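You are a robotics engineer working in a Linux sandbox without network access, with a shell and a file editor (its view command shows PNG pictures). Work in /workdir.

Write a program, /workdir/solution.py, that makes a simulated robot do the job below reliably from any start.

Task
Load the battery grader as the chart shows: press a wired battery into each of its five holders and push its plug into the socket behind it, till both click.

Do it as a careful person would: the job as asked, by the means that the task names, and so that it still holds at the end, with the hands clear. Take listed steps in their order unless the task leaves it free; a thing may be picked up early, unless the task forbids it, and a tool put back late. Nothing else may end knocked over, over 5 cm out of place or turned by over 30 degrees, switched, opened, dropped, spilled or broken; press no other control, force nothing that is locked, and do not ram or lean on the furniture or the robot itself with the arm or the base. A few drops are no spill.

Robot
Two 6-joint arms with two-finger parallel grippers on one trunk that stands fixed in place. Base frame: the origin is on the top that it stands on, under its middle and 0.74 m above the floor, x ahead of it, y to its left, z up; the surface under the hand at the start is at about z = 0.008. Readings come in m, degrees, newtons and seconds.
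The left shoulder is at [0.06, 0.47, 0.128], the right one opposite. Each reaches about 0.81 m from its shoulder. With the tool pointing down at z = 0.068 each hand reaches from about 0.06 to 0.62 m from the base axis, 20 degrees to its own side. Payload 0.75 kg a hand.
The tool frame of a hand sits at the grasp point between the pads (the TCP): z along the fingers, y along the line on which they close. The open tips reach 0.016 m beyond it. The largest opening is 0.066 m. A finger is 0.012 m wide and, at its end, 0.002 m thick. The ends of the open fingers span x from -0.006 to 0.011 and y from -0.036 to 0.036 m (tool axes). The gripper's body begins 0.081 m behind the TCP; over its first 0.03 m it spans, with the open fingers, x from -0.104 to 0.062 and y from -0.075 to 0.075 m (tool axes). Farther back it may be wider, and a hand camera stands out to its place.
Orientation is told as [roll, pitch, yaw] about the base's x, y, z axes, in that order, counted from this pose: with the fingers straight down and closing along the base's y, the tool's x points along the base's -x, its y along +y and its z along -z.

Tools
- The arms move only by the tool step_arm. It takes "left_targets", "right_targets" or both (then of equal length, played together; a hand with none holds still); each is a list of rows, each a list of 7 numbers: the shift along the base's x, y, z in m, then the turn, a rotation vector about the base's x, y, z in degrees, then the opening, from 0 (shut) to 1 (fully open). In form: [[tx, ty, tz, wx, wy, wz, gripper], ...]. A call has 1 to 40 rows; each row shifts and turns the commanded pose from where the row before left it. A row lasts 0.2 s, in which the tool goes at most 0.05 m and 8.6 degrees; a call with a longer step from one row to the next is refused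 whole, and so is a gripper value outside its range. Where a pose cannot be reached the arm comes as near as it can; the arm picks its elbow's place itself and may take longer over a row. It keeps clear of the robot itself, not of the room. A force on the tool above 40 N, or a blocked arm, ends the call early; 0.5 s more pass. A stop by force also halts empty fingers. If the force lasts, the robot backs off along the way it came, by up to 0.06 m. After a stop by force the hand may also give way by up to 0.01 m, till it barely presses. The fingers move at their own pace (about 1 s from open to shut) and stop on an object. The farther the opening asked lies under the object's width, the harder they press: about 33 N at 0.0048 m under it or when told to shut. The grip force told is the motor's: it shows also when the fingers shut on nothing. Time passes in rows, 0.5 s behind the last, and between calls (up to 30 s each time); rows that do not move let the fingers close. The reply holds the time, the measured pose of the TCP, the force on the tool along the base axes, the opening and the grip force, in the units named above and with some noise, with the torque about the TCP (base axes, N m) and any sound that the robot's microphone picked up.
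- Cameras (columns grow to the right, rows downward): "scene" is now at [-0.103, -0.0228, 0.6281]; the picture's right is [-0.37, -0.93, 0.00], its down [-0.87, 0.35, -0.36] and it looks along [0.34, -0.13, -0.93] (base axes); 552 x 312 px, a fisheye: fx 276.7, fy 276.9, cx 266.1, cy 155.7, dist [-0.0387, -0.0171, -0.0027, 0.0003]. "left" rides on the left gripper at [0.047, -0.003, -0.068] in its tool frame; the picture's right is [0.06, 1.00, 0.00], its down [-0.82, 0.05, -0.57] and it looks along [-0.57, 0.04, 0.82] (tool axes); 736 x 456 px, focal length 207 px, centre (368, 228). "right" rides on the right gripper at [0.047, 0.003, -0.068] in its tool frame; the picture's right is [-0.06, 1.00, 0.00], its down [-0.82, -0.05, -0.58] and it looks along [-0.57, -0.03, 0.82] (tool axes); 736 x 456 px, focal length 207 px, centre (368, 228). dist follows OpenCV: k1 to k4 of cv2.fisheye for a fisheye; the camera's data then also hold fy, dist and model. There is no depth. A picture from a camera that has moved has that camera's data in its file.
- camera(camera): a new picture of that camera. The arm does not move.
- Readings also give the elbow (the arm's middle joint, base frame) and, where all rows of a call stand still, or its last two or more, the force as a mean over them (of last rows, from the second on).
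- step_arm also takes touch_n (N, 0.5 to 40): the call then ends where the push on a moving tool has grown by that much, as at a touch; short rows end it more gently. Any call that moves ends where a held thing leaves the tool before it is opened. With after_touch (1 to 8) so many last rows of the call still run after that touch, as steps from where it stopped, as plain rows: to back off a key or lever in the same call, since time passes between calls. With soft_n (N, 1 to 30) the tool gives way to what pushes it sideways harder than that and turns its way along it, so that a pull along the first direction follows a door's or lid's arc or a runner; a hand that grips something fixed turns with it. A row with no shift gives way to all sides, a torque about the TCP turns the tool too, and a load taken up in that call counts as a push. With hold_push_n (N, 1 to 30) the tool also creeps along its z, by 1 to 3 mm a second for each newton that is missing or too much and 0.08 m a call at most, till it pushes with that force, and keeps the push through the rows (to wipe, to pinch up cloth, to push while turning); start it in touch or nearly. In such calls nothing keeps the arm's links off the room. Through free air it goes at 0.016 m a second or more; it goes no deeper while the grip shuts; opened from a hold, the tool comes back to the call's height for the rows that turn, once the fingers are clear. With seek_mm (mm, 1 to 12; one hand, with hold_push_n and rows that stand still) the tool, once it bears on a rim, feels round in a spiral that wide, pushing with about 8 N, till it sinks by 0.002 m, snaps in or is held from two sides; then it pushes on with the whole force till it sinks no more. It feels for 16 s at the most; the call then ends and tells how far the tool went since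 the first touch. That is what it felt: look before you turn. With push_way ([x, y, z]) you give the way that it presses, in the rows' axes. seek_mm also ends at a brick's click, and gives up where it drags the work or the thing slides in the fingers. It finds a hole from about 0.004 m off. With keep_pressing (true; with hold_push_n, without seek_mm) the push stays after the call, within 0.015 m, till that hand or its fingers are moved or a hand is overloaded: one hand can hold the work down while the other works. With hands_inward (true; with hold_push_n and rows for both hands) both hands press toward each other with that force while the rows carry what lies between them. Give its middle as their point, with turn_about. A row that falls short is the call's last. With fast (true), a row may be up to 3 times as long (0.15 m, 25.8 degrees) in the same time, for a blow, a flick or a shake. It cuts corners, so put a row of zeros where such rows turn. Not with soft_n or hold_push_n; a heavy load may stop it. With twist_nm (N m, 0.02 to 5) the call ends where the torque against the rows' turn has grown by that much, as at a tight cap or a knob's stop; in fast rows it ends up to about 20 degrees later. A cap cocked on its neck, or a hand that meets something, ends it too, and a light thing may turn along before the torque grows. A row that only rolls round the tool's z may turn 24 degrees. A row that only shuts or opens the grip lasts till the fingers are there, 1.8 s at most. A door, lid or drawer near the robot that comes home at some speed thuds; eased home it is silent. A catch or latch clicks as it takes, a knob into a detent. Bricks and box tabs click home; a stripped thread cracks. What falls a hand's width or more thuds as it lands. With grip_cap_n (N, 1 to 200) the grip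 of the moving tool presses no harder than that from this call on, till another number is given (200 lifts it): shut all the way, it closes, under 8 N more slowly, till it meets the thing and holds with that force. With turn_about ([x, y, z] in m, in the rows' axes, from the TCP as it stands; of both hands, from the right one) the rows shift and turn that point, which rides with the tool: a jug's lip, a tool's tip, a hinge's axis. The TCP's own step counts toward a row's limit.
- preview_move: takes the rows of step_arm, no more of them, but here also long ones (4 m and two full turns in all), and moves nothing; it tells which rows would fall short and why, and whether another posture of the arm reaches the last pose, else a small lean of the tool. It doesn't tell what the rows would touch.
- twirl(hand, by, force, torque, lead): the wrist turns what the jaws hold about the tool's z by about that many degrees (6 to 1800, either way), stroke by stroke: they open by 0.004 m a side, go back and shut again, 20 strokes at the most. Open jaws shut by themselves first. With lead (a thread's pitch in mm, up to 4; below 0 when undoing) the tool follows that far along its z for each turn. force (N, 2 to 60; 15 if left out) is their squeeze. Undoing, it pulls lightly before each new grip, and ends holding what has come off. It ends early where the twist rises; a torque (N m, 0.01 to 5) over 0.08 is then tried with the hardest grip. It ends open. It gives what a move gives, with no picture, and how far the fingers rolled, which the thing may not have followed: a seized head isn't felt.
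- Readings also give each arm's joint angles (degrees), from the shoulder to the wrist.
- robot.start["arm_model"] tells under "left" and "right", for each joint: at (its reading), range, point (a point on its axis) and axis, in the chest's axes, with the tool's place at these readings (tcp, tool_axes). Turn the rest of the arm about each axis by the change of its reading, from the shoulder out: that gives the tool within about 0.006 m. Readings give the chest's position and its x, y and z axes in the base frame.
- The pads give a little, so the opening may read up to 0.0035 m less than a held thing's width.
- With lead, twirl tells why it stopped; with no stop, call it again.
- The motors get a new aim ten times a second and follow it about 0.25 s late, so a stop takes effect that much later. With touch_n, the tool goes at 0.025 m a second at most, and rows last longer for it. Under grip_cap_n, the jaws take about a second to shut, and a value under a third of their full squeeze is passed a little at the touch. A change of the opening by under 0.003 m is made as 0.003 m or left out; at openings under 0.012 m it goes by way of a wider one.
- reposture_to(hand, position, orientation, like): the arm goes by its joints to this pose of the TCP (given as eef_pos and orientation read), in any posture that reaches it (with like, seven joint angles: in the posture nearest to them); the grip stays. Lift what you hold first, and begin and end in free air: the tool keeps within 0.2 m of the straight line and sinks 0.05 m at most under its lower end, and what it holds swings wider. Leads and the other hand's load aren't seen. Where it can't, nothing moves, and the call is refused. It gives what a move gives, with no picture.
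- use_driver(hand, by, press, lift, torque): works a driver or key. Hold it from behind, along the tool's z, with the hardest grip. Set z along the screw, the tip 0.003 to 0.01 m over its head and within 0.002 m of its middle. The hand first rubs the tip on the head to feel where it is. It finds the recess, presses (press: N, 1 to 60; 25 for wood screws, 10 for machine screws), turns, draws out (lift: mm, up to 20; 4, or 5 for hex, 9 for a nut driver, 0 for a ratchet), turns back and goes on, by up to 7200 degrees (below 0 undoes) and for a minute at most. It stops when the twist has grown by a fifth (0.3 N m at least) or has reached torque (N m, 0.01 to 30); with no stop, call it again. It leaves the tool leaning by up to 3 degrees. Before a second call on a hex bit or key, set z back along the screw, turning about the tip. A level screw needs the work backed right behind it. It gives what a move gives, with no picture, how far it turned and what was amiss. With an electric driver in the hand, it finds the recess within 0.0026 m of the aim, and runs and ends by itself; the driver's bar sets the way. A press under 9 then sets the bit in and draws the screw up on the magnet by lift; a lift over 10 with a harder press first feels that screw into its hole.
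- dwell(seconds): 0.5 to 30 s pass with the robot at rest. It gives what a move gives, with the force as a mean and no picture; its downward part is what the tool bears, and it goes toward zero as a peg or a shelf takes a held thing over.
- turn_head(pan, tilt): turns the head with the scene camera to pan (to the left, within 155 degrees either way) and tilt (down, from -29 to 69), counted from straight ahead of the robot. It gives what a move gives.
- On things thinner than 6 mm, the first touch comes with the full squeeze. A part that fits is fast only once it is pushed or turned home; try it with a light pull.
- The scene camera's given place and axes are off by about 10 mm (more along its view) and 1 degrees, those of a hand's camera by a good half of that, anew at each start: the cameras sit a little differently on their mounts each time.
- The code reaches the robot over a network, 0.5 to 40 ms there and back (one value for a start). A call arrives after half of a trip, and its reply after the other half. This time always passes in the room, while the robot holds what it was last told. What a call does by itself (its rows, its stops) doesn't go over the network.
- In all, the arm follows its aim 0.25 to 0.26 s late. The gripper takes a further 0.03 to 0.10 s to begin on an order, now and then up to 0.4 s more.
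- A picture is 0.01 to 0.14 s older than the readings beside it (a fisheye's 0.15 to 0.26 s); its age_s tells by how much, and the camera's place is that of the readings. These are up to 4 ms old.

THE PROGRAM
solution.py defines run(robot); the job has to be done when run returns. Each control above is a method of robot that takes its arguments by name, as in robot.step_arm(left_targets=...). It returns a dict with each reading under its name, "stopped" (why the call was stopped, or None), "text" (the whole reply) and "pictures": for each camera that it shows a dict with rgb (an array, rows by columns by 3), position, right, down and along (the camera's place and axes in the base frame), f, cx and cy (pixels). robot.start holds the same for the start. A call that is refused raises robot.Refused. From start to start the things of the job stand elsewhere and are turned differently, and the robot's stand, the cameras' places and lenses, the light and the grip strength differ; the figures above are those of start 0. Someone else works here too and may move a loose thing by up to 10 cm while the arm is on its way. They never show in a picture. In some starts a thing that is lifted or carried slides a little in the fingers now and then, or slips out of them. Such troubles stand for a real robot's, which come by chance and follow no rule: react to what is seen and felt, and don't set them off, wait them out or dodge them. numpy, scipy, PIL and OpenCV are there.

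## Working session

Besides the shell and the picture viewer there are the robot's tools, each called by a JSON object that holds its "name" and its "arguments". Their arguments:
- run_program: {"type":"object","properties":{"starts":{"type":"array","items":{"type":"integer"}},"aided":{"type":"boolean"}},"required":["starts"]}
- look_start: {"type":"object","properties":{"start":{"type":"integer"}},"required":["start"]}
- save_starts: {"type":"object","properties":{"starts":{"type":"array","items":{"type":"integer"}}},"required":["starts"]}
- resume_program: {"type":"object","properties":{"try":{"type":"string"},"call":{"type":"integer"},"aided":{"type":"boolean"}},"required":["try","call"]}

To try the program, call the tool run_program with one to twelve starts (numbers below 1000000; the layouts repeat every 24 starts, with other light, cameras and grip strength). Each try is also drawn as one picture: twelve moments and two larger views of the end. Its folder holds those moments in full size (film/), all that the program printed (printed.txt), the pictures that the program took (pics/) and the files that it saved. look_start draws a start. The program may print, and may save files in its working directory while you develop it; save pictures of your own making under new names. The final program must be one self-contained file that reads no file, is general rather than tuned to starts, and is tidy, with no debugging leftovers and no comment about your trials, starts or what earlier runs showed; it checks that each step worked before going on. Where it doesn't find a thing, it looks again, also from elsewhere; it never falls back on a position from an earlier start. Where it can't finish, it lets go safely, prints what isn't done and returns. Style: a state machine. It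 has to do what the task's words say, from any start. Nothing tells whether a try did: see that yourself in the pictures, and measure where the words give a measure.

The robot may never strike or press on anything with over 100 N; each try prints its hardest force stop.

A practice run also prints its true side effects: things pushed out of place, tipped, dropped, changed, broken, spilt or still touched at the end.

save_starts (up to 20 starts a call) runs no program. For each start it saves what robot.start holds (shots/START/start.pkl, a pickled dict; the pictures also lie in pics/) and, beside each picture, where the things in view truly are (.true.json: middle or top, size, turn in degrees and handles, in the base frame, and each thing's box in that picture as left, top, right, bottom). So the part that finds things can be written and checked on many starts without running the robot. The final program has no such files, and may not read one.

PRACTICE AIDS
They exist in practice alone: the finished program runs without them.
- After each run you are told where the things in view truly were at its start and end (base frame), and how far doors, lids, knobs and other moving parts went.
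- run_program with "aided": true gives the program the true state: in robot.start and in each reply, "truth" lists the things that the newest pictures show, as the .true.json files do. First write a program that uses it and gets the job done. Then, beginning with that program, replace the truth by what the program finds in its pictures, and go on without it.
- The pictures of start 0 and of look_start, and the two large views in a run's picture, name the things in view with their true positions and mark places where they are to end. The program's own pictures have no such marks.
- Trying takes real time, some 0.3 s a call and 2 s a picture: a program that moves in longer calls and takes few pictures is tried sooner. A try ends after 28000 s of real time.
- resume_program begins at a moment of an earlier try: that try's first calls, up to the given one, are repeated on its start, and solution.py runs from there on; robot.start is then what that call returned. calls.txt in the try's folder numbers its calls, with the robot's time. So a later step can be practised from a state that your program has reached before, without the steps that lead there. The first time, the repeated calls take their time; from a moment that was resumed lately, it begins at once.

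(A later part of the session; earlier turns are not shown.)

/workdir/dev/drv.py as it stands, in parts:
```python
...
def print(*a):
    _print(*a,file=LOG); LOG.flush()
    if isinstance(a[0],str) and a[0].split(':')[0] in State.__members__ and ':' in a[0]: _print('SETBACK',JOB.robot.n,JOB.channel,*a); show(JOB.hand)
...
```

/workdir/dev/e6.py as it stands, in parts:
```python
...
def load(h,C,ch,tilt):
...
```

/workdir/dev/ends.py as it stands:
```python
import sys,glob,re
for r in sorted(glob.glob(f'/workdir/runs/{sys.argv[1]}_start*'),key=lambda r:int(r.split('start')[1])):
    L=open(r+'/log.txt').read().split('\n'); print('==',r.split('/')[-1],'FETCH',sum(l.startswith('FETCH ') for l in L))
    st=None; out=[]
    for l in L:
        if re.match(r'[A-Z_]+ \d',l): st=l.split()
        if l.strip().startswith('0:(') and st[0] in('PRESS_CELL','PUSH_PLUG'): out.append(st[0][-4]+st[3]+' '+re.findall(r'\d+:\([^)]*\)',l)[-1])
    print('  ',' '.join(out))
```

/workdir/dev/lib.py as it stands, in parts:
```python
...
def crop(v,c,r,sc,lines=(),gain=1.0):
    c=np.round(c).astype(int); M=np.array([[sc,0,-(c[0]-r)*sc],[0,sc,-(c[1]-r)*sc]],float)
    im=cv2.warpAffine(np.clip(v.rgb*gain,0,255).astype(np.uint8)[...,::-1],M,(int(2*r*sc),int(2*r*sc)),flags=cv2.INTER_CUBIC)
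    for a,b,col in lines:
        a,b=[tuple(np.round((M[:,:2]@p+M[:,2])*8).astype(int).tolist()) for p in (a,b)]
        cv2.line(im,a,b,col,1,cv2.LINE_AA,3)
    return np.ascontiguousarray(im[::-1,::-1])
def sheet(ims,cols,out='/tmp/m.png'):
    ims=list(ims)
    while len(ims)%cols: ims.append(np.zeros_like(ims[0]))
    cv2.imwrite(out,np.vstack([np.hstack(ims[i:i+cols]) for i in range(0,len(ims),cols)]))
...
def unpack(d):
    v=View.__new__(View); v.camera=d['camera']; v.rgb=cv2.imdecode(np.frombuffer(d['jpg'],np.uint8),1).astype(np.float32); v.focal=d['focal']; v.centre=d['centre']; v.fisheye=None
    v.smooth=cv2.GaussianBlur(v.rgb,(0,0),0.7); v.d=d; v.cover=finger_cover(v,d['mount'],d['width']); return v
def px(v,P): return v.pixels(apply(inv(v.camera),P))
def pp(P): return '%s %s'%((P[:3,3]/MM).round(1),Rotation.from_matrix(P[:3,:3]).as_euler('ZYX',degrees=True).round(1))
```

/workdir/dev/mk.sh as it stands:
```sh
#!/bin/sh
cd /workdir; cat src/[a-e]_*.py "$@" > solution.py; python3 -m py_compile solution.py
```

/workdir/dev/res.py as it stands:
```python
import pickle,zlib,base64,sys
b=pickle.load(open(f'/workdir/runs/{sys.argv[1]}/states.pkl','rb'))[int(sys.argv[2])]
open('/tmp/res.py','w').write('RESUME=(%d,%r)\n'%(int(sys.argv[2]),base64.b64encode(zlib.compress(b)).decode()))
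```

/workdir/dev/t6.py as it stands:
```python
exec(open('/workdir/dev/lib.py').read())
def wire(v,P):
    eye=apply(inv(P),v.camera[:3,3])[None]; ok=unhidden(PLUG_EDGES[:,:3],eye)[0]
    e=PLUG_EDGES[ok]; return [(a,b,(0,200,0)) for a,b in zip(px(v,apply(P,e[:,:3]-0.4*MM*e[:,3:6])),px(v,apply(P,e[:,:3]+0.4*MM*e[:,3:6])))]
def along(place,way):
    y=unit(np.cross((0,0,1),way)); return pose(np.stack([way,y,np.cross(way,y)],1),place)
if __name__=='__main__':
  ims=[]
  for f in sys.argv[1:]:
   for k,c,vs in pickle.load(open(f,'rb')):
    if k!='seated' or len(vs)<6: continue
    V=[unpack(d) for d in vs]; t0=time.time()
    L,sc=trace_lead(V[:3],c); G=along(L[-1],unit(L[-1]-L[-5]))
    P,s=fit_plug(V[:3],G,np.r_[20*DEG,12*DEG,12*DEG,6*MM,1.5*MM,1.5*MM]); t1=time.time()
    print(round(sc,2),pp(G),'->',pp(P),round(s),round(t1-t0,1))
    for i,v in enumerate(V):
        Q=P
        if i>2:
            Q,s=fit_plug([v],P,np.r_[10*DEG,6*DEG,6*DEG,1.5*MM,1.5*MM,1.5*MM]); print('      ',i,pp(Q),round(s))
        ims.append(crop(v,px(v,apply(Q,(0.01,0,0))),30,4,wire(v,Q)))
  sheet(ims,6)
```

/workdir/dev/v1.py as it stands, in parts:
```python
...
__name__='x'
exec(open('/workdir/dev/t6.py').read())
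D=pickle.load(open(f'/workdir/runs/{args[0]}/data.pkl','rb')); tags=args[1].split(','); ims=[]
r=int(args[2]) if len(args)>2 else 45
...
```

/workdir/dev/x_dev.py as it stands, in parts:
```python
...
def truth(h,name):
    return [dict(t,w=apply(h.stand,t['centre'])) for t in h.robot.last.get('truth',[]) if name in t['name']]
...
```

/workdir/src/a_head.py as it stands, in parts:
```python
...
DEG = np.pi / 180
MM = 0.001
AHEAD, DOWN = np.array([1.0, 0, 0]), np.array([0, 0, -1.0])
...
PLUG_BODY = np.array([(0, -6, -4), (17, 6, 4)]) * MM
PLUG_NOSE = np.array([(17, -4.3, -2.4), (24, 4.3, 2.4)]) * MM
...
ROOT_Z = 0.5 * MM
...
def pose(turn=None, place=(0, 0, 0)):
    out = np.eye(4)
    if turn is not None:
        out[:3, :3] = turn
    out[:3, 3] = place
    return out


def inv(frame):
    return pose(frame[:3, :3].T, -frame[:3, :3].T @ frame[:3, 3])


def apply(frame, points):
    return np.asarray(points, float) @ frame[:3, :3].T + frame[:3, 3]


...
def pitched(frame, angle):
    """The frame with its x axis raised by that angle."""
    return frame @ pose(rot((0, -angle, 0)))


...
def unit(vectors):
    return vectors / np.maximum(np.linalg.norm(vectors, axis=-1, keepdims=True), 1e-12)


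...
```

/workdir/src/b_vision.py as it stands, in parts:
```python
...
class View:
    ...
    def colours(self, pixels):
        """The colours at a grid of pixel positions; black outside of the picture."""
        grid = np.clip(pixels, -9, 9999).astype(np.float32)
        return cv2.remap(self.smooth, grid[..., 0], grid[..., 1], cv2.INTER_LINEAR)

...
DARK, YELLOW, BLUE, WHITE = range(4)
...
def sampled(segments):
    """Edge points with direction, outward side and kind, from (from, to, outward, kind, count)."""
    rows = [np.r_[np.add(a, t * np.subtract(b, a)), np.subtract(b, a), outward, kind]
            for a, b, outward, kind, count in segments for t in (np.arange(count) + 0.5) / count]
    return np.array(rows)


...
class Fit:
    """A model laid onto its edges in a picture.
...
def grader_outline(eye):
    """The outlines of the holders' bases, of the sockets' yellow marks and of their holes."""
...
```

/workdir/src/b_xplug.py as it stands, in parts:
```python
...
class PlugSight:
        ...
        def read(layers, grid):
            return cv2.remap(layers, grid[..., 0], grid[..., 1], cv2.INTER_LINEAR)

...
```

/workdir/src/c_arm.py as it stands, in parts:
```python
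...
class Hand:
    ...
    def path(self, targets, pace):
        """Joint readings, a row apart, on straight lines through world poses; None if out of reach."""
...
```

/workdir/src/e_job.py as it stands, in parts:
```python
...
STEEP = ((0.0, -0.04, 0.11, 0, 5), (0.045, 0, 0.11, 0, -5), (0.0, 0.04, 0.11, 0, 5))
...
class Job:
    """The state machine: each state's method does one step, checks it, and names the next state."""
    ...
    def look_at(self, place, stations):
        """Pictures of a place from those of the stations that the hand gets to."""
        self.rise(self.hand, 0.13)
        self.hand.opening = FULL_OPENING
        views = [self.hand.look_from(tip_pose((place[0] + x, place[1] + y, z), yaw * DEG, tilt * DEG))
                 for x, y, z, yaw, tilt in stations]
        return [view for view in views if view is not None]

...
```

View /tmp/m.png

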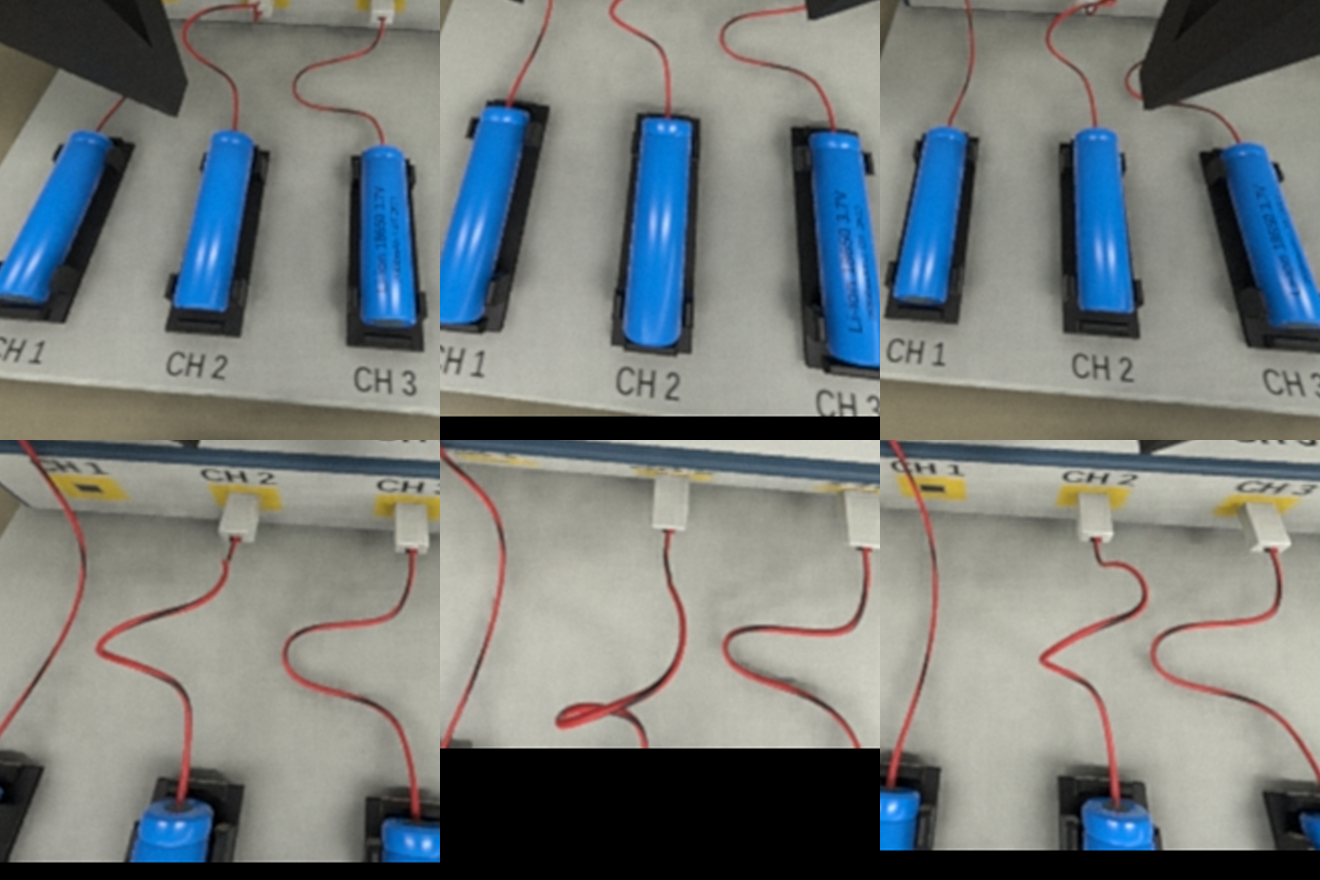

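```bash
cd /workdir && python3 dev/ends.py 046 | cut -c1-420; python3 dev/ends.py 042 | cut -c1-260; cat > /tmp/exp.py <<'EOF'
def _t(self):
    for i in range(1):
        self.look_at((0.0,0.066),STEEP[:1])
        for t in truth(self.hand,'wired battery'): print({k:v for k,v in t.items() if k not in('box','size','name')}); _print(t['centre'],t['foot_top_z'],t['tilt'])
    return None
Job.plan=Job.survey=_t
EOF
python3 dev/res.py 046_start21 328; dev/mk.sh dev/x_dev.py dev/drv.py /tmp/res.py /tmp/exp.py
```

```text
== 046_start12 FETCH 2
   C2 31:(-3.2 -0.6 1.0|32) C2 21:(-6.9 -0.9 -0.9|28) C1 11:(-1.4 -0.3 0.8|11) C0 11:(-0.5 0.2 1.6|11) C3 11:(-1.2 0.2 0.5|16) C4 15:(-1.1 0.2 1.2|16) P4 13:(-0.2 -0.4 -0.2|14) P0 22:(-0.6 -0.3 -0.5|20) P1 22:(-7.6 -0.2 -1.0|26) P1 13:(-0.6 0.1 0.2|11) P3 16:(0.1 -0.2 0.0|18) P2 19:(-0.1 -0.6 -0.5|16)
== 046_start13 FETCH 5
   C3 11:(-2.2 -0.1 1.6|10) C2 31:(-13.9 0.1 -2.8|35) C2 31:(-1.5 0.1 4.2|34) C4 11:(-0.7 -0.2 0.5|14) C2 20:(-1.6 0.4 1.1|16) C1 11:(-1.4 0.2 1.7|13) C0 11:(-1.1 -0.1 1.6|12) P0 22:(-5.2 -0.6 -0.1|23) P1 19:(-1.3 -0.1 -0.5|18) P2 22:(-4.9 -0.1 -0.7|27) P2 22:(-4.9 0.1 -0.4|26) P2 22:(-4.9 0.4 -0.4|26) P2 19:(-0.3 0.0 -0.1|21) P4 22:(-4.5 1.8 0.5|35) P4 19:(-0.1 0.1 -0.4|26) P3 16:(-0.3 0.2 -0.4|22)
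== 046_start21 FETCH 1
   C3 15:(-0.8 -0.0 1.5|18) C2 15:(-0.0 0.2 1.2|19) C4 11:(0.1 -0.2 1.0|13) C1 11:(-0.4 0.3 1.9|10) C0 15:(-1.4 0.5 1.2|20) P1 22:(-6.7 -1.6 -0.6|25) P1 22:(-6.9 0.6 -0.2|23) P1 22:(-6.7 -0.8 -0.6|22) P4 16:(0.2 -0.6 -0.1|13) P3 19:(-0.6 0.3 -0.1|14) P2 22:(-6.6 1.5 2.4|23) P1 22:(-6.8 -1.1 -1.7|22) P1 22:(0.0 -0.0 1.9|18)
== 046_start22 FETCH 0
   C2 21:(-2.4 1.0 0.1|17) C1 31:(-3.6 0.1 -0.3|23) C0 31:(-2.0 0.2 -2.4|29) C0 15:(-2.4 0.1 0.4|18) C4 11:(-2.0 0.0 0.9|12) C3 11:(-1.5 0.2 0.9|10) P4 10:(0.0 0.4 -0.1|11) P0 22:(-6.6 1.1 -0.7|29) P0 22:(-6.4 0.8 -0.3|27) P0 22:(-6.4 0.8 -0.4|29) P0 13:(-0.4 0.3 0.1|12) P1 19:(0.4 1.6 0.1|23) P3 13:(0.1 0.0 -0.1|12) P2 22:(-6.6 0.2 -0.3|30) P2 19:(0.0 -1.1 0.4|22)
== 042_start2 FETCH 0
   C2 11:(-0.4 0.2 1.7|10) C1 11:(-1.8 0.3 1.0|10) C3 11:(-1.3 0.4 1.6|12) C0 11:(-0.1 0.5 1.4|11) C4 11:(-1.2 0.2 1.4|12) P4 19:(-0.4 -0.0 0.1|19) P0 16:(0.0 -1.0 -0.2|18) P1 16:(-0.0 -0.5 -0.2|13) P3 13:(-0.1 -0.1 -0.2|14) P2 22:(-2.0 0.1 -0.3|17)
== 042_start12 FETCH 2
   C2 11:(-1.3 -0.4 0.9|16) C1 11:(-1.6 -0.2 0.6|14) C0 11:(-1.9 -0.1 1.7|9) C3 11:(-2.5 0.1 0.2|14) C4 15:(-2.0 0.2 1.1|17) P0 19:(-1.5 0.2 -0.5|23) P1 13:(-0.2 0.6 -0.6|12) P2 19:(-0.4 -0.5 0.4|17)
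== 042_start13 FETCH 3
   C3 11:(-1.5 -0.1 1.4|7) C2 11:(-0.6 0.5 1.6|12) C4 15:(-2.9 0.3 0.5|23) C1 11:(-1.2 0.5 1.3|10) C0 15:(0.0 -0.1 1.4|18) P4 19:(-0.9 0.3 -0.5|19) P3 16:(0.0 0.2 -0.0|16) P2 22:(-3.3 0.5 -0.4|26) P2 22:(-1.2 0.3 0.4|24)
== 042_start14 FETCH 0
   C3 11:(-0.6 0.1 0.7|12) C4 11:(-2.9 0.5 0.8|10) C1 15:(-0.3 0.2 1.4|18) C2 15:(-1.9 0.4 2.0|10) C0 11:(-1.2 -0.0 1.4|10) P4 34:(1.8 -0.7 2.4|35) P4 19:(0.7 -0.6 -0.5|21) P3 16:(0.1 -0.2 -0.4|19) P2 19:(-0.1 -0.9 -0.5|15) P0 22:(-6.2 -1.6 -0.5|22)
== 042_start21 FETCH 1
   C3 15:(-0.2 -0.2 1.1|25) C2 11:(-0.1 0.1 1.0|13) C4 15:(-0.3 -0.3 1.4|22) C1 15:(-0.3 0.3 1.2|18) C0 15:(-0.2 0.1 1.2|12) P1 22:(-0.8 -0.3 -0.0|15) P4 16:(-1.0 -0.3 0.1|12) P3 19:(-0.1 0.3 -0.5|19) P2 19:(-0.4 0.5 0.0|14)
```

{"name": "resume_program", "arguments": {"try": "046_start21", "call": 328, "aided": true}}

```text
start 21: the program ran to its end; ended at 352 s after 4 calls; force stops 0; side effects: bg plug1 is still touched; picture: runs/048_start21/film.png
truly, at the start (base frame, m): wired battery middle [-0.055, 0.268, 0.009], turned -74.0 degrees; wired battery middle [0.02, 0.347, 0.009], turned -107.0 degrees; white lead plug middle [0.192, 0.296, 0.004], turned -107.0 degrees; wired battery middle [-0.016, 0.163, 0.009], turned -72.0 degrees; red battery lead middle [0.068, -0.219, 0.003]; wired battery middle [-0.02, -0.171, 0.009], turned -114.0 degrees; white lead plug middle [0.145, -0.243, 0.004], turned -114.0 degrees; red battery lead middle [0.126, -0.265, 0.003]; wired battery middle [0.027, -0.26, 0.009], turned -88.0 degrees; white lead plug middle [0.206, -0.255, 0.004], turned -88.0 degrees; loading chart middle [0.453, -0.012, 0.133], turned -90.0 degrees
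truly, at the end (base frame, m): red battery lead middle [0.007, 0.327, 0.016]; wired battery middle [-0.059, 0.282, 0.01], turned -74.0 degrees; white lead plug middle [-0.014, 0.381, 0.049], turned -110.0 degrees; red battery lead middle [0.223, 0.063, 0.039]; wired battery middle [0.131, 0.036, 0.022], turned 88.0 degrees; white lead plug middle [0.29, 0.09, 0.069], turned 113.0 degrees; red battery lead middle [0.224, -0.02, 0.041]; wired battery middle [0.131, -0.03, 0.021], turned -90.0 degrees; white lead plug middle [0.291, -0.027, 0.084], turned -88.0 degrees; red battery lead middle [0.224, -0.11, 0.041]; wired battery middle [0.131, -0.096, 0.021], turned -90.0 degrees; white lead plug middle [0.292, -0.11, 0.083], turned -98.0 degrees; red battery lead middle [0.224, -0.174, 0.041]; wired battery middle [0.131, -0.162, 0.021], turned -90.0 degrees; white lead plug middle [0.291, -0.178, 0.084], turned -98.0 degrees; loading chart middle [0.503, -0.032, 0.133], turned -92.0 degrees
[-0.059, 0.282, 0.01] [0.0, 0.019] 86
[0.131, 0.036, 0.022] [0.01, 0.034] 112
[0.131, -0.03, 0.021] [0.012, 0.031] 2
[0.131, -0.096, 0.021] [0.012, 0.03] 1
[0.131, -0.162, 0.021] [0.012, 0.03] 0
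seated [1, 2, 3, 4] plugged set()
```

```bash
cd /workdir && cat > /tmp/exp.py <<'EOF'
STOP=lambda job,state: job.robot.n>=581
EOF
python3 dev/res.py 046_start21 423; dev/mk.sh dev/x_dev.py dev/drv.py /tmp/res.py /tmp/exp.py
```

```text
(no output)
```

{"name": "resume_program", "arguments": {"try": "046_start21", "call": 423, "aided": true}}

```text
start 21: the program ran to its end; ended at 635 s after 161 calls; force stops 0; side effects: none; picture: runs/049_start21/film.png
truly, at the start (base frame, m): wired battery middle [-0.055, 0.268, 0.009], turned -74.0 degrees; wired battery middle [0.02, 0.347, 0.009], turned -107.0 degrees; white lead plug middle [0.192, 0.296, 0.004], turned -107.0 degrees; wired battery middle [-0.016, 0.163, 0.009], turned -72.0 degrees; red battery lead middle [0.068, -0.219, 0.003]; wired battery middle [-0.02, -0.171, 0.009], turned -114.0 degrees; white lead plug middle [0.145, -0.243, 0.004], turned -114.0 degrees; red battery lead middle [0.126, -0.265, 0.003]; wired battery middle [0.027, -0.26, 0.009], turned -88.0 degrees; white lead plug middle [0.206, -0.255, 0.004], turned -88.0 degrees; loading chart middle [0.453, -0.012, 0.133], turned -90.0 degrees
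truly, at the end (base frame, m): red battery lead middle [0.223, 0.103, 0.035]; wired battery middle [0.13, 0.102, 0.021], turned -90.0 degrees; red battery lead middle [0.206, 0.05, 0.027]; wired battery middle [0.131, 0.036, 0.022], turned 89.0 degrees; white lead plug middle [0.244, 0.013, 0.015], turned 54.0 degrees; red battery lead middle [0.224, -0.02, 0.041]; wired battery middle [0.131, -0.03, 0.021], turned -90.0 degrees; red battery lead middle [0.224, -0.11, 0.041]; wired battery middle [0.131, -0.096, 0.021], turned -90.0 degrees; white lead plug middle [0.292, -0.11, 0.083], turned -98.0 degrees; red battery lead middle [0.224, -0.174, 0.041]; wired battery middle [0.131, -0.162, 0.021], turned -90.0 degrees; white lead plug middle [0.291, -0.178, 0.084], turned -98.0 degrees; loading chart middle [0.503, -0.032, 0.133], turned -92.0 degrees
SETBACK 579 1 PUSH_PLUG: the plug did not click into its socket
seated [0, 1, 2, 3, 4] plugged set()
```

```bash
cd /workdir && grep -v '^PLAN' runs/049_start21/log.txt | cut -c1-300 | sed -n 8,40p; cat > dev/v6.py <<'EOF'
# usage: v6.py run : held-plug pictures with overlays and the truth
import sys
sys.argv,args=sys.argv[:1],sys.argv[1:]
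__name__='x'
exec(open('/workdir/dev/t6.py').read())
D=pickle.load(open(f'/workdir/runs/{args[0]}/data.pkl','rb')); ims=[]
for tag,P,vs in D:
    d=vs[0]
    if tag=='held' and int(args[1])<=d['n']<=int(args[2]):
        v=unpack(d); G=grader_outline(v.camera[:3,3]); u=unit(G[:,3:6])*0.4*MM
        L=wire(v,P)+[(a,b,(0,0,255)) for a,b in zip(px(v,G[:,:3]-u),px(v,G[:,:3]+u))]
        c=px(v,apply(P,(0.017,0,0)))
        im=crop(v,c,32,5,L); cv2.putText(im,'%s %d'%(tag,d['n']),(3,14),0,0.5,(0,255,255)); ims+=[im,crop(v,c,32,5)]
        m=apply(P,(0.012,0,0))
        for t in d['truth'] or []:
            w=apply(d['stand'],t['centre'])
            if 'plug' in t['name'] and np.linalg.norm(w-m)<0.01: print(d['n'],pp(P),'mid',(m/MM).round(1),'true',(w/MM).round(1),t['yaw'],t['tilt'],t['foot_top_z'])
sheet(ims[:16],4)
EOF
python3 dev/v6.py 049_start21 0 9999
```

```text
CARRY_PLUG 443 left 1
    held plug [ 0.8 -0.2 -0.5] [-0.  -4.3  0.1] [24, 14, 24, 24, 24] at [-30.   -1.3   6.6] [-0.  -4.1  0.1]
TOUCH_PANEL 447 left 1
    held plug [-0.7 -0.   0.6] [-0.  9. -0.] [16, 24, 16, 24, 16] at [-8.6 -1.1  5.2] [-0.3  9.3  0.2]
    touch [ 1.5693  0.065  -1.1511]
    0:(-6.4 -0.1 -0.6|2) 0:(-6.3 -0.6 -1.4|1) 0:(-6.4 -0.6 -1.5|1) 0:(-6.4 -0.6 -1.5|1) 1:(-6.2 -1.5 -0.6|2) 2:(-6.2 -1.5 -0.6|3) 3:(-6.2 -1.5 -0.6|5)
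PUSH_PLUG 463 left 1
   [482] ['stopped in row 2 (left hand): the arm was blocked; the commanded pose is now the measured one']
    0:(-7.0 -1.2 0.1|2) 0:(-7.0 -1.2 0.1|2) 1:(-6.9 -1.8 -0.0|2) 3:(-6.9 -1.8 0.1|5) 6:(-6.9 -1.8 0.1|9) 10:(-6.7 -1.7 -0.1|13) 13:(-6.7 -1.7 -0.1|16) 16:(-6.7 -1.7 -0.1|19) 19:(-6.7 -1.8 -0.0|21) 22:(-6.7 -1.8 -0.0|24)
    held plug [-0.1 -0.  -0.3] [ 0.  -0.5 -0.1] [16, 16, 16, 16, 16] at [-16.8  -4.1   7. ] [ 0.5 -0.6 -0.7]
TOUCH_PANEL 485 left 1
    held plug [-0.1 -0.   0.1] [-0.1  0.2  0.1] [24, 24, 24, 24, 24] at [-7.3  2.   4.1] [-0.7  0.1  0.2]
    touch [ 0.3124  0.0088 -0.1625]
    0:(-7.1 0.4 -1.2|-0) 0:(-7.0 0.4 -1.2|0) 0:(-5.6 1.3 -1.1|0) 0:(-5.2 2.1 -1.1|2) 1:(-5.2 2.1 -1.2|2) 2:(-5.2 2.1 -1.3|3) 3:(-5.1 1.9 -0.9|4)
PUSH_PLUG 514 left 1
   [540] ['stopped in row 2 (left hand): the arm was blocked; the commanded pose is now the measured one']
    0:(-7.4 0.4 -0.1|0) 0:(-6.7 1.0 -0.0|2) 1:(-6.7 1.1 -0.2|2) 3:(-6.3 1.1 -1.0|5) 6:(-6.4 0.5 -1.1|7) 10:(-6.4 0.5 -1.1|9) 13:(-6.4 0.5 -1.0|12) 16:(-6.4 0.5 -1.0|16) 19:(-6.4 0.5 -1.0|20) 22:(-6.6 0.2 -1.0|24)
    held plug [ 0.5  0.1 -0.5] [ 0.1 -9.2 -0.1] [16, 16, 24, 16, 24] at [-17.3   0.9  -2.1] [-0.  -9.4  0.5]
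TOUCH_PANEL 543 left 1
    held plug [-1.1 -0.1  1. ] [-0.1  8.9  0. ] [16, 24, 16, 24, 16] at [-7.5  1.3  5.4] [-0.2  9.4  1.3]
    touch [ 0.4282  0.0236 -0.3229]
    0:(-8.2 0.8 -0.7|1) 0:(-8.1 0.0 0.2|2) 0:(-8.1 0.0 0.2|0) 0:(-8.1 0.0 0.2|1) 1:(-4.8 1.2 -0.4|1) 2:(-4.6 1.0 -0.7|4) 3:(-4.6 1.0 -0.7|6)
PUSH_PLUG 559 left 1
   [578] ['stopped in row 2 (left hand): the arm was blocked; the commanded pose is now the measured one']
    0:(-7.1 0.6 -0.1|0) 0:(-6.8 0.4 -0.1|2) 1:(-6.8 0.3 -0.1|0) 3:(-6.8 0.1 -0.5|4) 6:(-6.5 0.2 -1.1|5) 10:(-6.5 0.2 -1.1|12) 13:(-6.5 0.2 -1.1|13) 16:(-6.5 0.1 -1.0|17) 19:(-6.5 0.1 -1.0|20) 22:(-6.6 0.1 -1.0|24)
PUSH_PLUG: the plug did not click into its socket
    left tip [112.1  67.1  31. ] rot [  0.  -26.7  -0.4] F [ 0.4  1.8 -0.1] w 0.0109 g 28.3 n 579
447 [77.7 64.7 40.1] [-0.  -4.1  0.1] mid [89.7 64.7 40.9] true [90.6 66.  39.8] 90.0 96 [0.035, 0.046]
462 [99.1 64.9 38.7] [-0.3  9.3  0.2] mid [110.9  64.8  36.7] true [112.6  66.   37.8] 90.0 91 [0.033, 0.042]
485 [90.9 61.9 40.5] [ 0.5 -0.6 -0.7] mid [102.9  62.   40.6] true [102.6  63.   42.8] 91.0 101 [0.036, 0.049]
513 [100.4  68.   37.6] [-0.7  0.1  0.2] mid [112.4  67.9  37.6] true [112.5  69.   39.8] 90.0 100 [0.033, 0.046]
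543 [90.4 66.9 31.4] [-0.  -9.4  0.5] mid [102.3  66.9  33.4] true [101.5  68.   33.7] 90.0 100 [0.028, 0.041]
558 [100.2  67.3  38.9] [-0.2  9.4  1.3] mid [112.   67.2  36.9] true [112.5  68.   38.7] 90.0 90 [0.034, 0.043]
```

View /tmp/m.png

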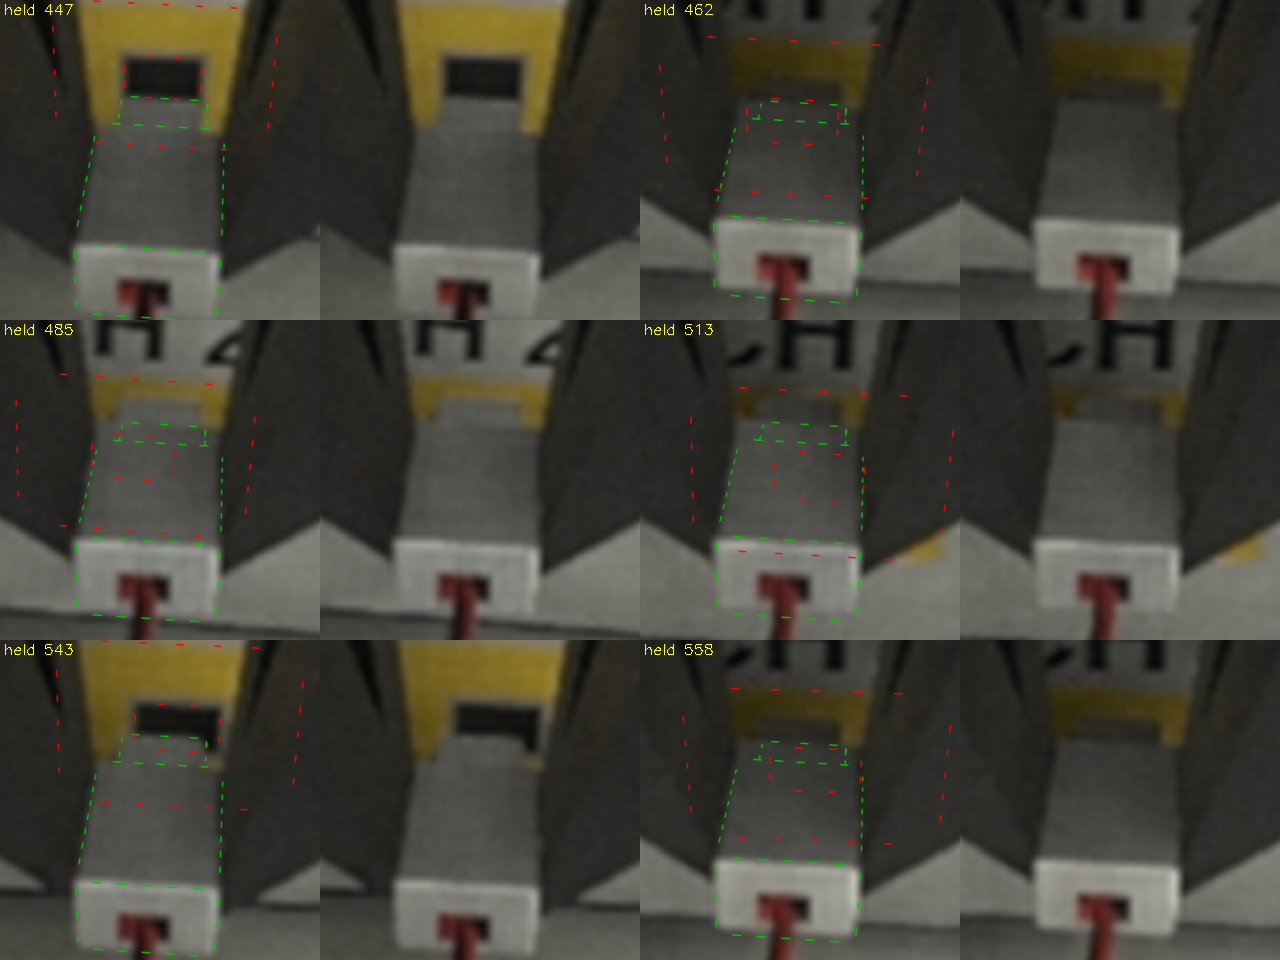

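```bash
cd /workdir && ls -la runs/*/data.pkl | awk '{print $5,$9}' | tail -22; cat > /tmp/v.py <<'EOF'
exec(open('/workdir/dev/lib.py').read())
import os
for f in sorted(glob.glob('/workdir/runs/0[34]*/data.pkl')):
    try: D=pickle.load(open(f,'rb'))
    except Exception as e: continue
    try: n=sum(t[0]=='held' for t in D)
    except Exception: continue
    if n: print(f,n)
D=pickle.load(open('/workdir/runs/049_start21/data.pkl','rb'))
for tag,P,vs in D:
    if tag=='held' and vs[0]['n'] in(447,462,513):
        v=unpack(vs[0]); c=px(v,apply(P,(0.024,0,0.0024)))
        print(vs[0]['n']); print(v.colours(c+np.arange(-4,12)[None,:,None]*np.array([0,1.]))[0].round().astype(int).T)
EOF
python3 /tmp/v.py
```

```text
11556798 runs/035_start14/data.pkl
8643289 runs/035_start16/data.pkl
6281279 runs/035_start2/data.pkl
4517330 runs/035_start21/data.pkl
9153008 runs/035_start22/data.pkl
8084923 runs/035_start3/data.pkl
8296162 runs/035_start6/data.pkl
9503676 runs/035_start7/data.pkl
9229598 runs/035_start9/data.pkl
26707506 runs/036_start7/data.pkl
5 runs/037_start12/data.pkl
5 runs/038_start12/data.pkl
5 runs/039_start12/data.pkl
1895394 runs/040_start12/data.pkl
2659533 runs/041_start12/data.pkl
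25377638 runs/042_start2/data.pkl
5 runs/043_start14/data.pkl
1003635 runs/044_start14/data.pkl
32554941 runs/046_start22/data.pkl
13991192 runs/047_start21/data.pkl
5 runs/048_start21/data.pkl
5037430 runs/049_start21/data.pkl
/workdir/runs/030_start1/data.pkl 16
/workdir/runs/030_start2/data.pkl 12
/workdir/runs/030_start5/data.pkl 17
/workdir/runs/030_start9/data.pkl 13
/workdir/runs/031_start5/data.pkl 1
/workdir/runs/033_start5/data.pkl 7
/workdir/runs/034_start0/data.pkl 10
/workdir/runs/034_start8/data.pkl 10
/workdir/runs/036_start7/data.pkl 10
/workdir/runs/042_start2/data.pkl 10
/workdir/runs/046_start22/data.pkl 18
/workdir/runs/049_start21/data.pkl 6
447
[[ 84  84  84  75  54  34  26  26  27  27  29  40  70 106 130 140]
 [ 85  85  84  75  54  33  26  27  27  27  29  39  66  97 114 121]
 [ 79  78  78  70  51  31  23  24  24  24  25  33  51  65  62  51]]
462
[[53 53 52 50 45 42 41 43 46 52 58 60 60 61 61 61]
 [53 52 52 49 45 41 39 39 42 46 51 51 51 51 52 52]
 [49 49 48 44 39 34 31 30 27 25 22 17 15 14 16 23]]
513
[[69 66 64 61 59 56 55 54 55 59 64 64 61 60 61 62]
 [70 67 65 62 59 56 55 54 53 56 60 60 59 60 61 62]
 [65 62 60 58 55 53 51 49 46 46 48 50 52 56 58 58]]
```

```bash
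cd /workdir && cat > dev/t12.py <<'EOF'
import sys
sys.argv,args=sys.argv[:1],sys.argv[1:]
__name__='x'
exec(open('/workdir/dev/t6.py').read())
import os
if not os.path.exists('/workdir/dev/held.pkl'):
    H=[]
    for f in sorted(glob.glob('/workdir/runs/0[34]*/data.pkl')):
        try: H+=[(f.split('/')[-2],P,vs[0]) for t,P,vs in pickle.load(open(f,'rb')) if t=='held']
        except Exception: pass
    pickle.dump(H,open('/workdir/dev/held.pkl','wb'))
H=pickle.load(open('/workdir/dev/held.pkl','rb'))
def held_plug_outline(eye):
    (_, wide, high), (tip, nose_wide, nose_high) = PLUG_BODY[1], PLUG_NOSE[1]
    ends = (tip, -0.75 * nose_wide, nose_high), (tip, 0.75 * nose_wide, nose_high)
    return sampled([(*ends, DOWN, YELLOW, 14), (*ends, DOWN, DARK, 8), ((0, -1.6 * MM, ROOT_Z), (0, 1.6 * MM, ROOT_Z), -DOWN, DARK, 6)]
                   + [((0, side * wide, -0.4 * high), (0, side * wide, 0.8 * high), (0, side, 0), WHITE, 5) for side in (1, -1)])
ims=[]
for k,(r,P,d) in list(enumerate(H))[int(args[0]):int(args[1])]:
    v=unpack(d); held=inv(d['tool'])@P
    spread = [1 * DEG, 4 * DEG, 1 * DEG, 1 * MM, 0.5 * MM, 1.5 * MM]
    guesses = [pitched(held,p*DEG)@pose(None,(0,0,z*MM)) for z in(0,2.5,-2.5) for p in (0,8,-8)]
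    fits = [Fit(v, held_plug_outline, d['mount'], g, spread, (5, 3, 2), PLUG_BODY.mean(axis=0)) for g in guesses]
    fit = max(fits, key=lambda fit: fit.count // 3); Q=d['tool']@fit.pose
    v.camera=d['tool']@d['mount']
    tip=np.sum(fit.matched[:,0]>0.02)
    E=fit.matched; u=unit(E[:,3:6])*0.2*MM
    L=[(a,b,(0,255,0)) for a,b in zip(px(v,apply(Q,E[:,:3]-u)),px(v,apply(Q,E[:,:3]+u)))]
    im=crop(v,px(v,apply(P,(0.012,0,0.002))),28,2.85,L,1.4); 
    dz=np.linalg.norm(px(v,apply(Q,(0.024,0,0.0024)))-px(v,apply(P,(0.024,0,0.0024))))
    cv2.putText(im,'%d %d/%d %.1f'%(k,tip,fit.count-tip,dz),(3,12),0,0.45,(0,255,255)); ims.append(im)
sheet(ims,8); print(len(H))
EOF
python3 dev/t12.py 0 64
```

```text
130
```

View /tmp/m.png

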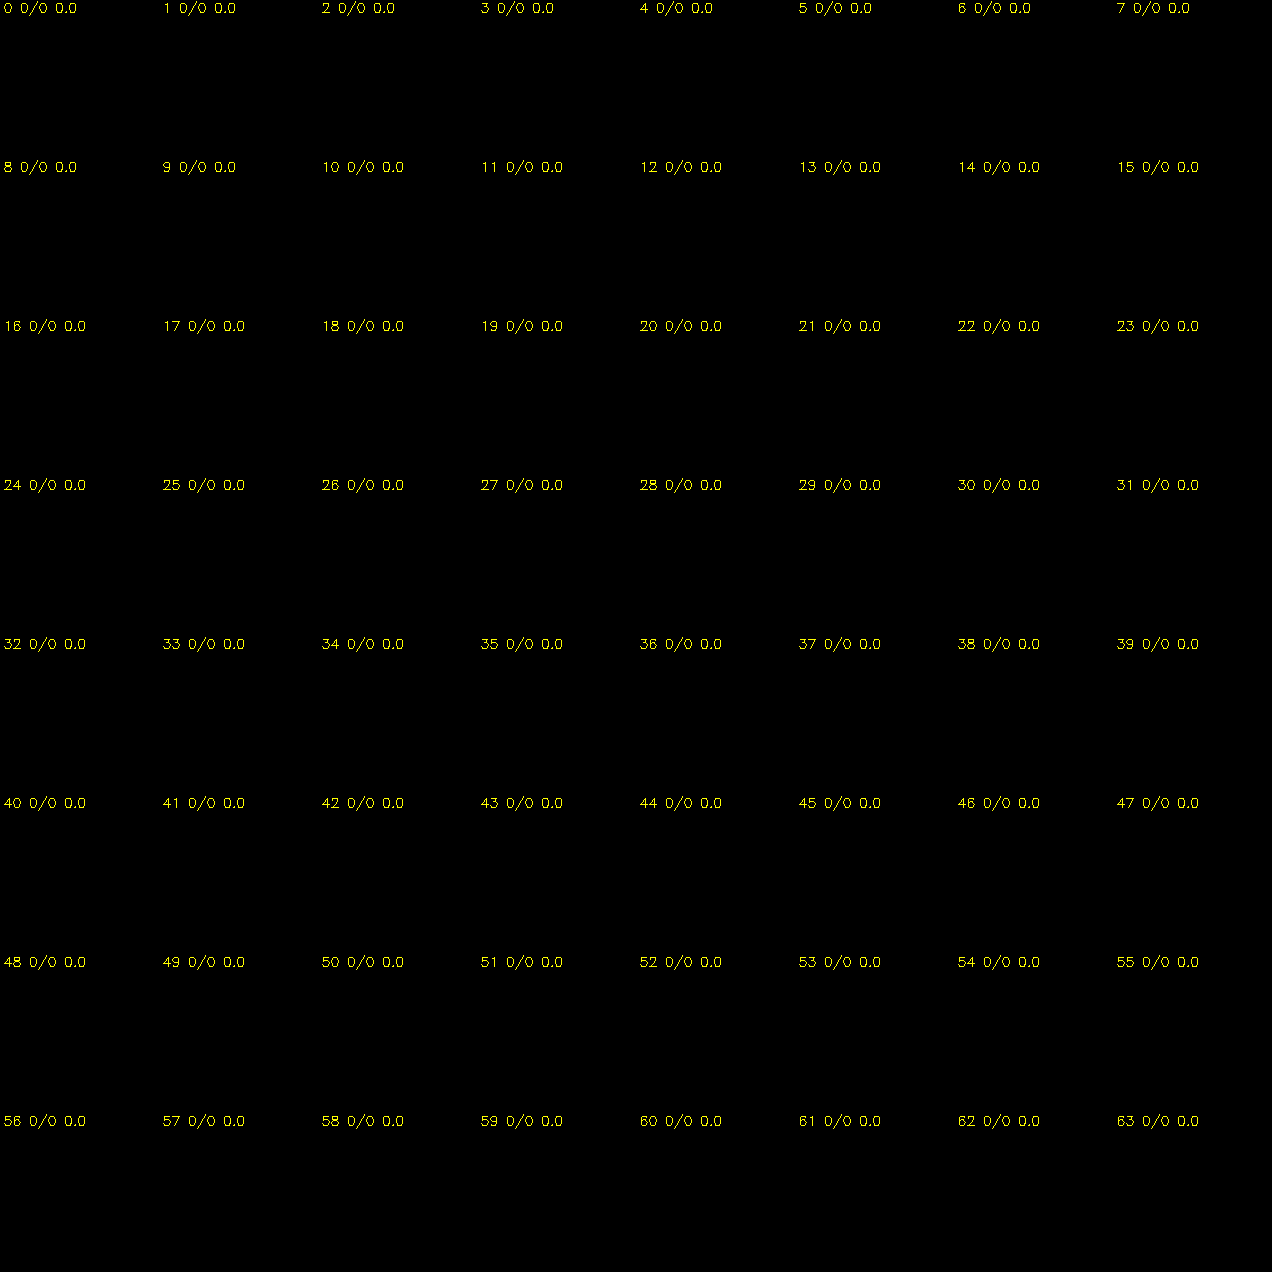

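```bash
cd /workdir && sed -i "s/    v=unpack(d); held=inv(d\['tool'\])@P/    if np.linalg.norm(P[:3,3])<0.05: P=d['tool']@P\n    v=unpack(d); held=inv(d['tool'])@P/" dev/t12.py && python3 dev/t12.py 0 64
```

```text
130
```

View /tmp/m.png

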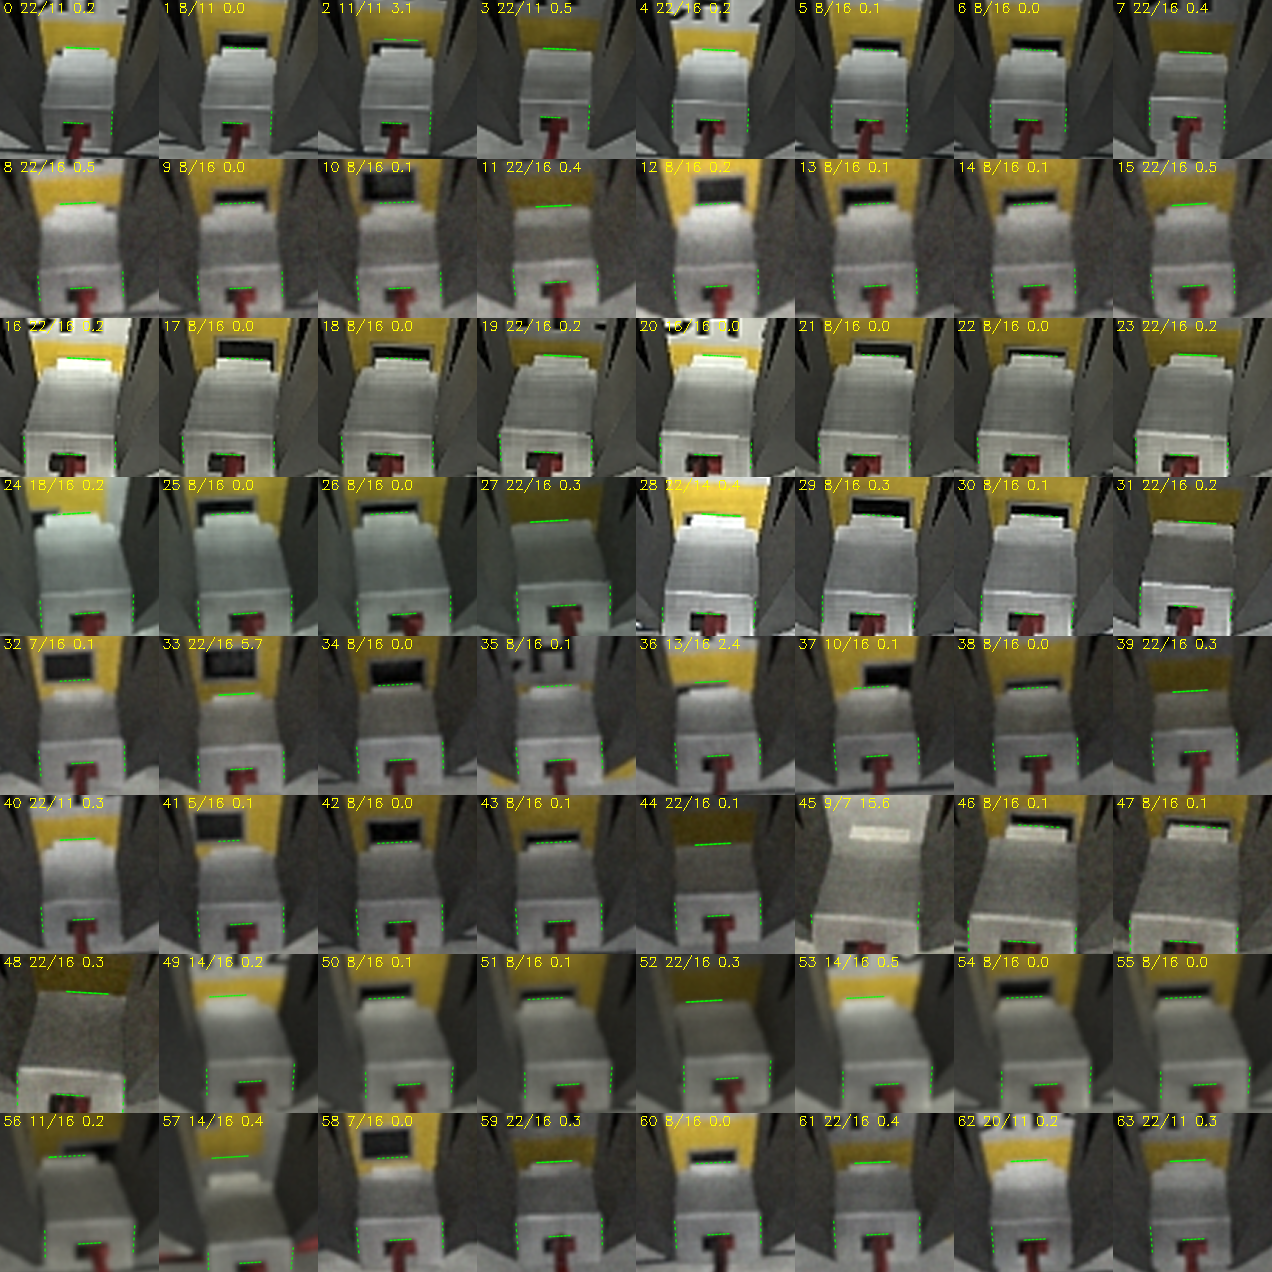

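```bash
cd /workdir && python3 dev/t12.py 82 130
```

```text
130
```

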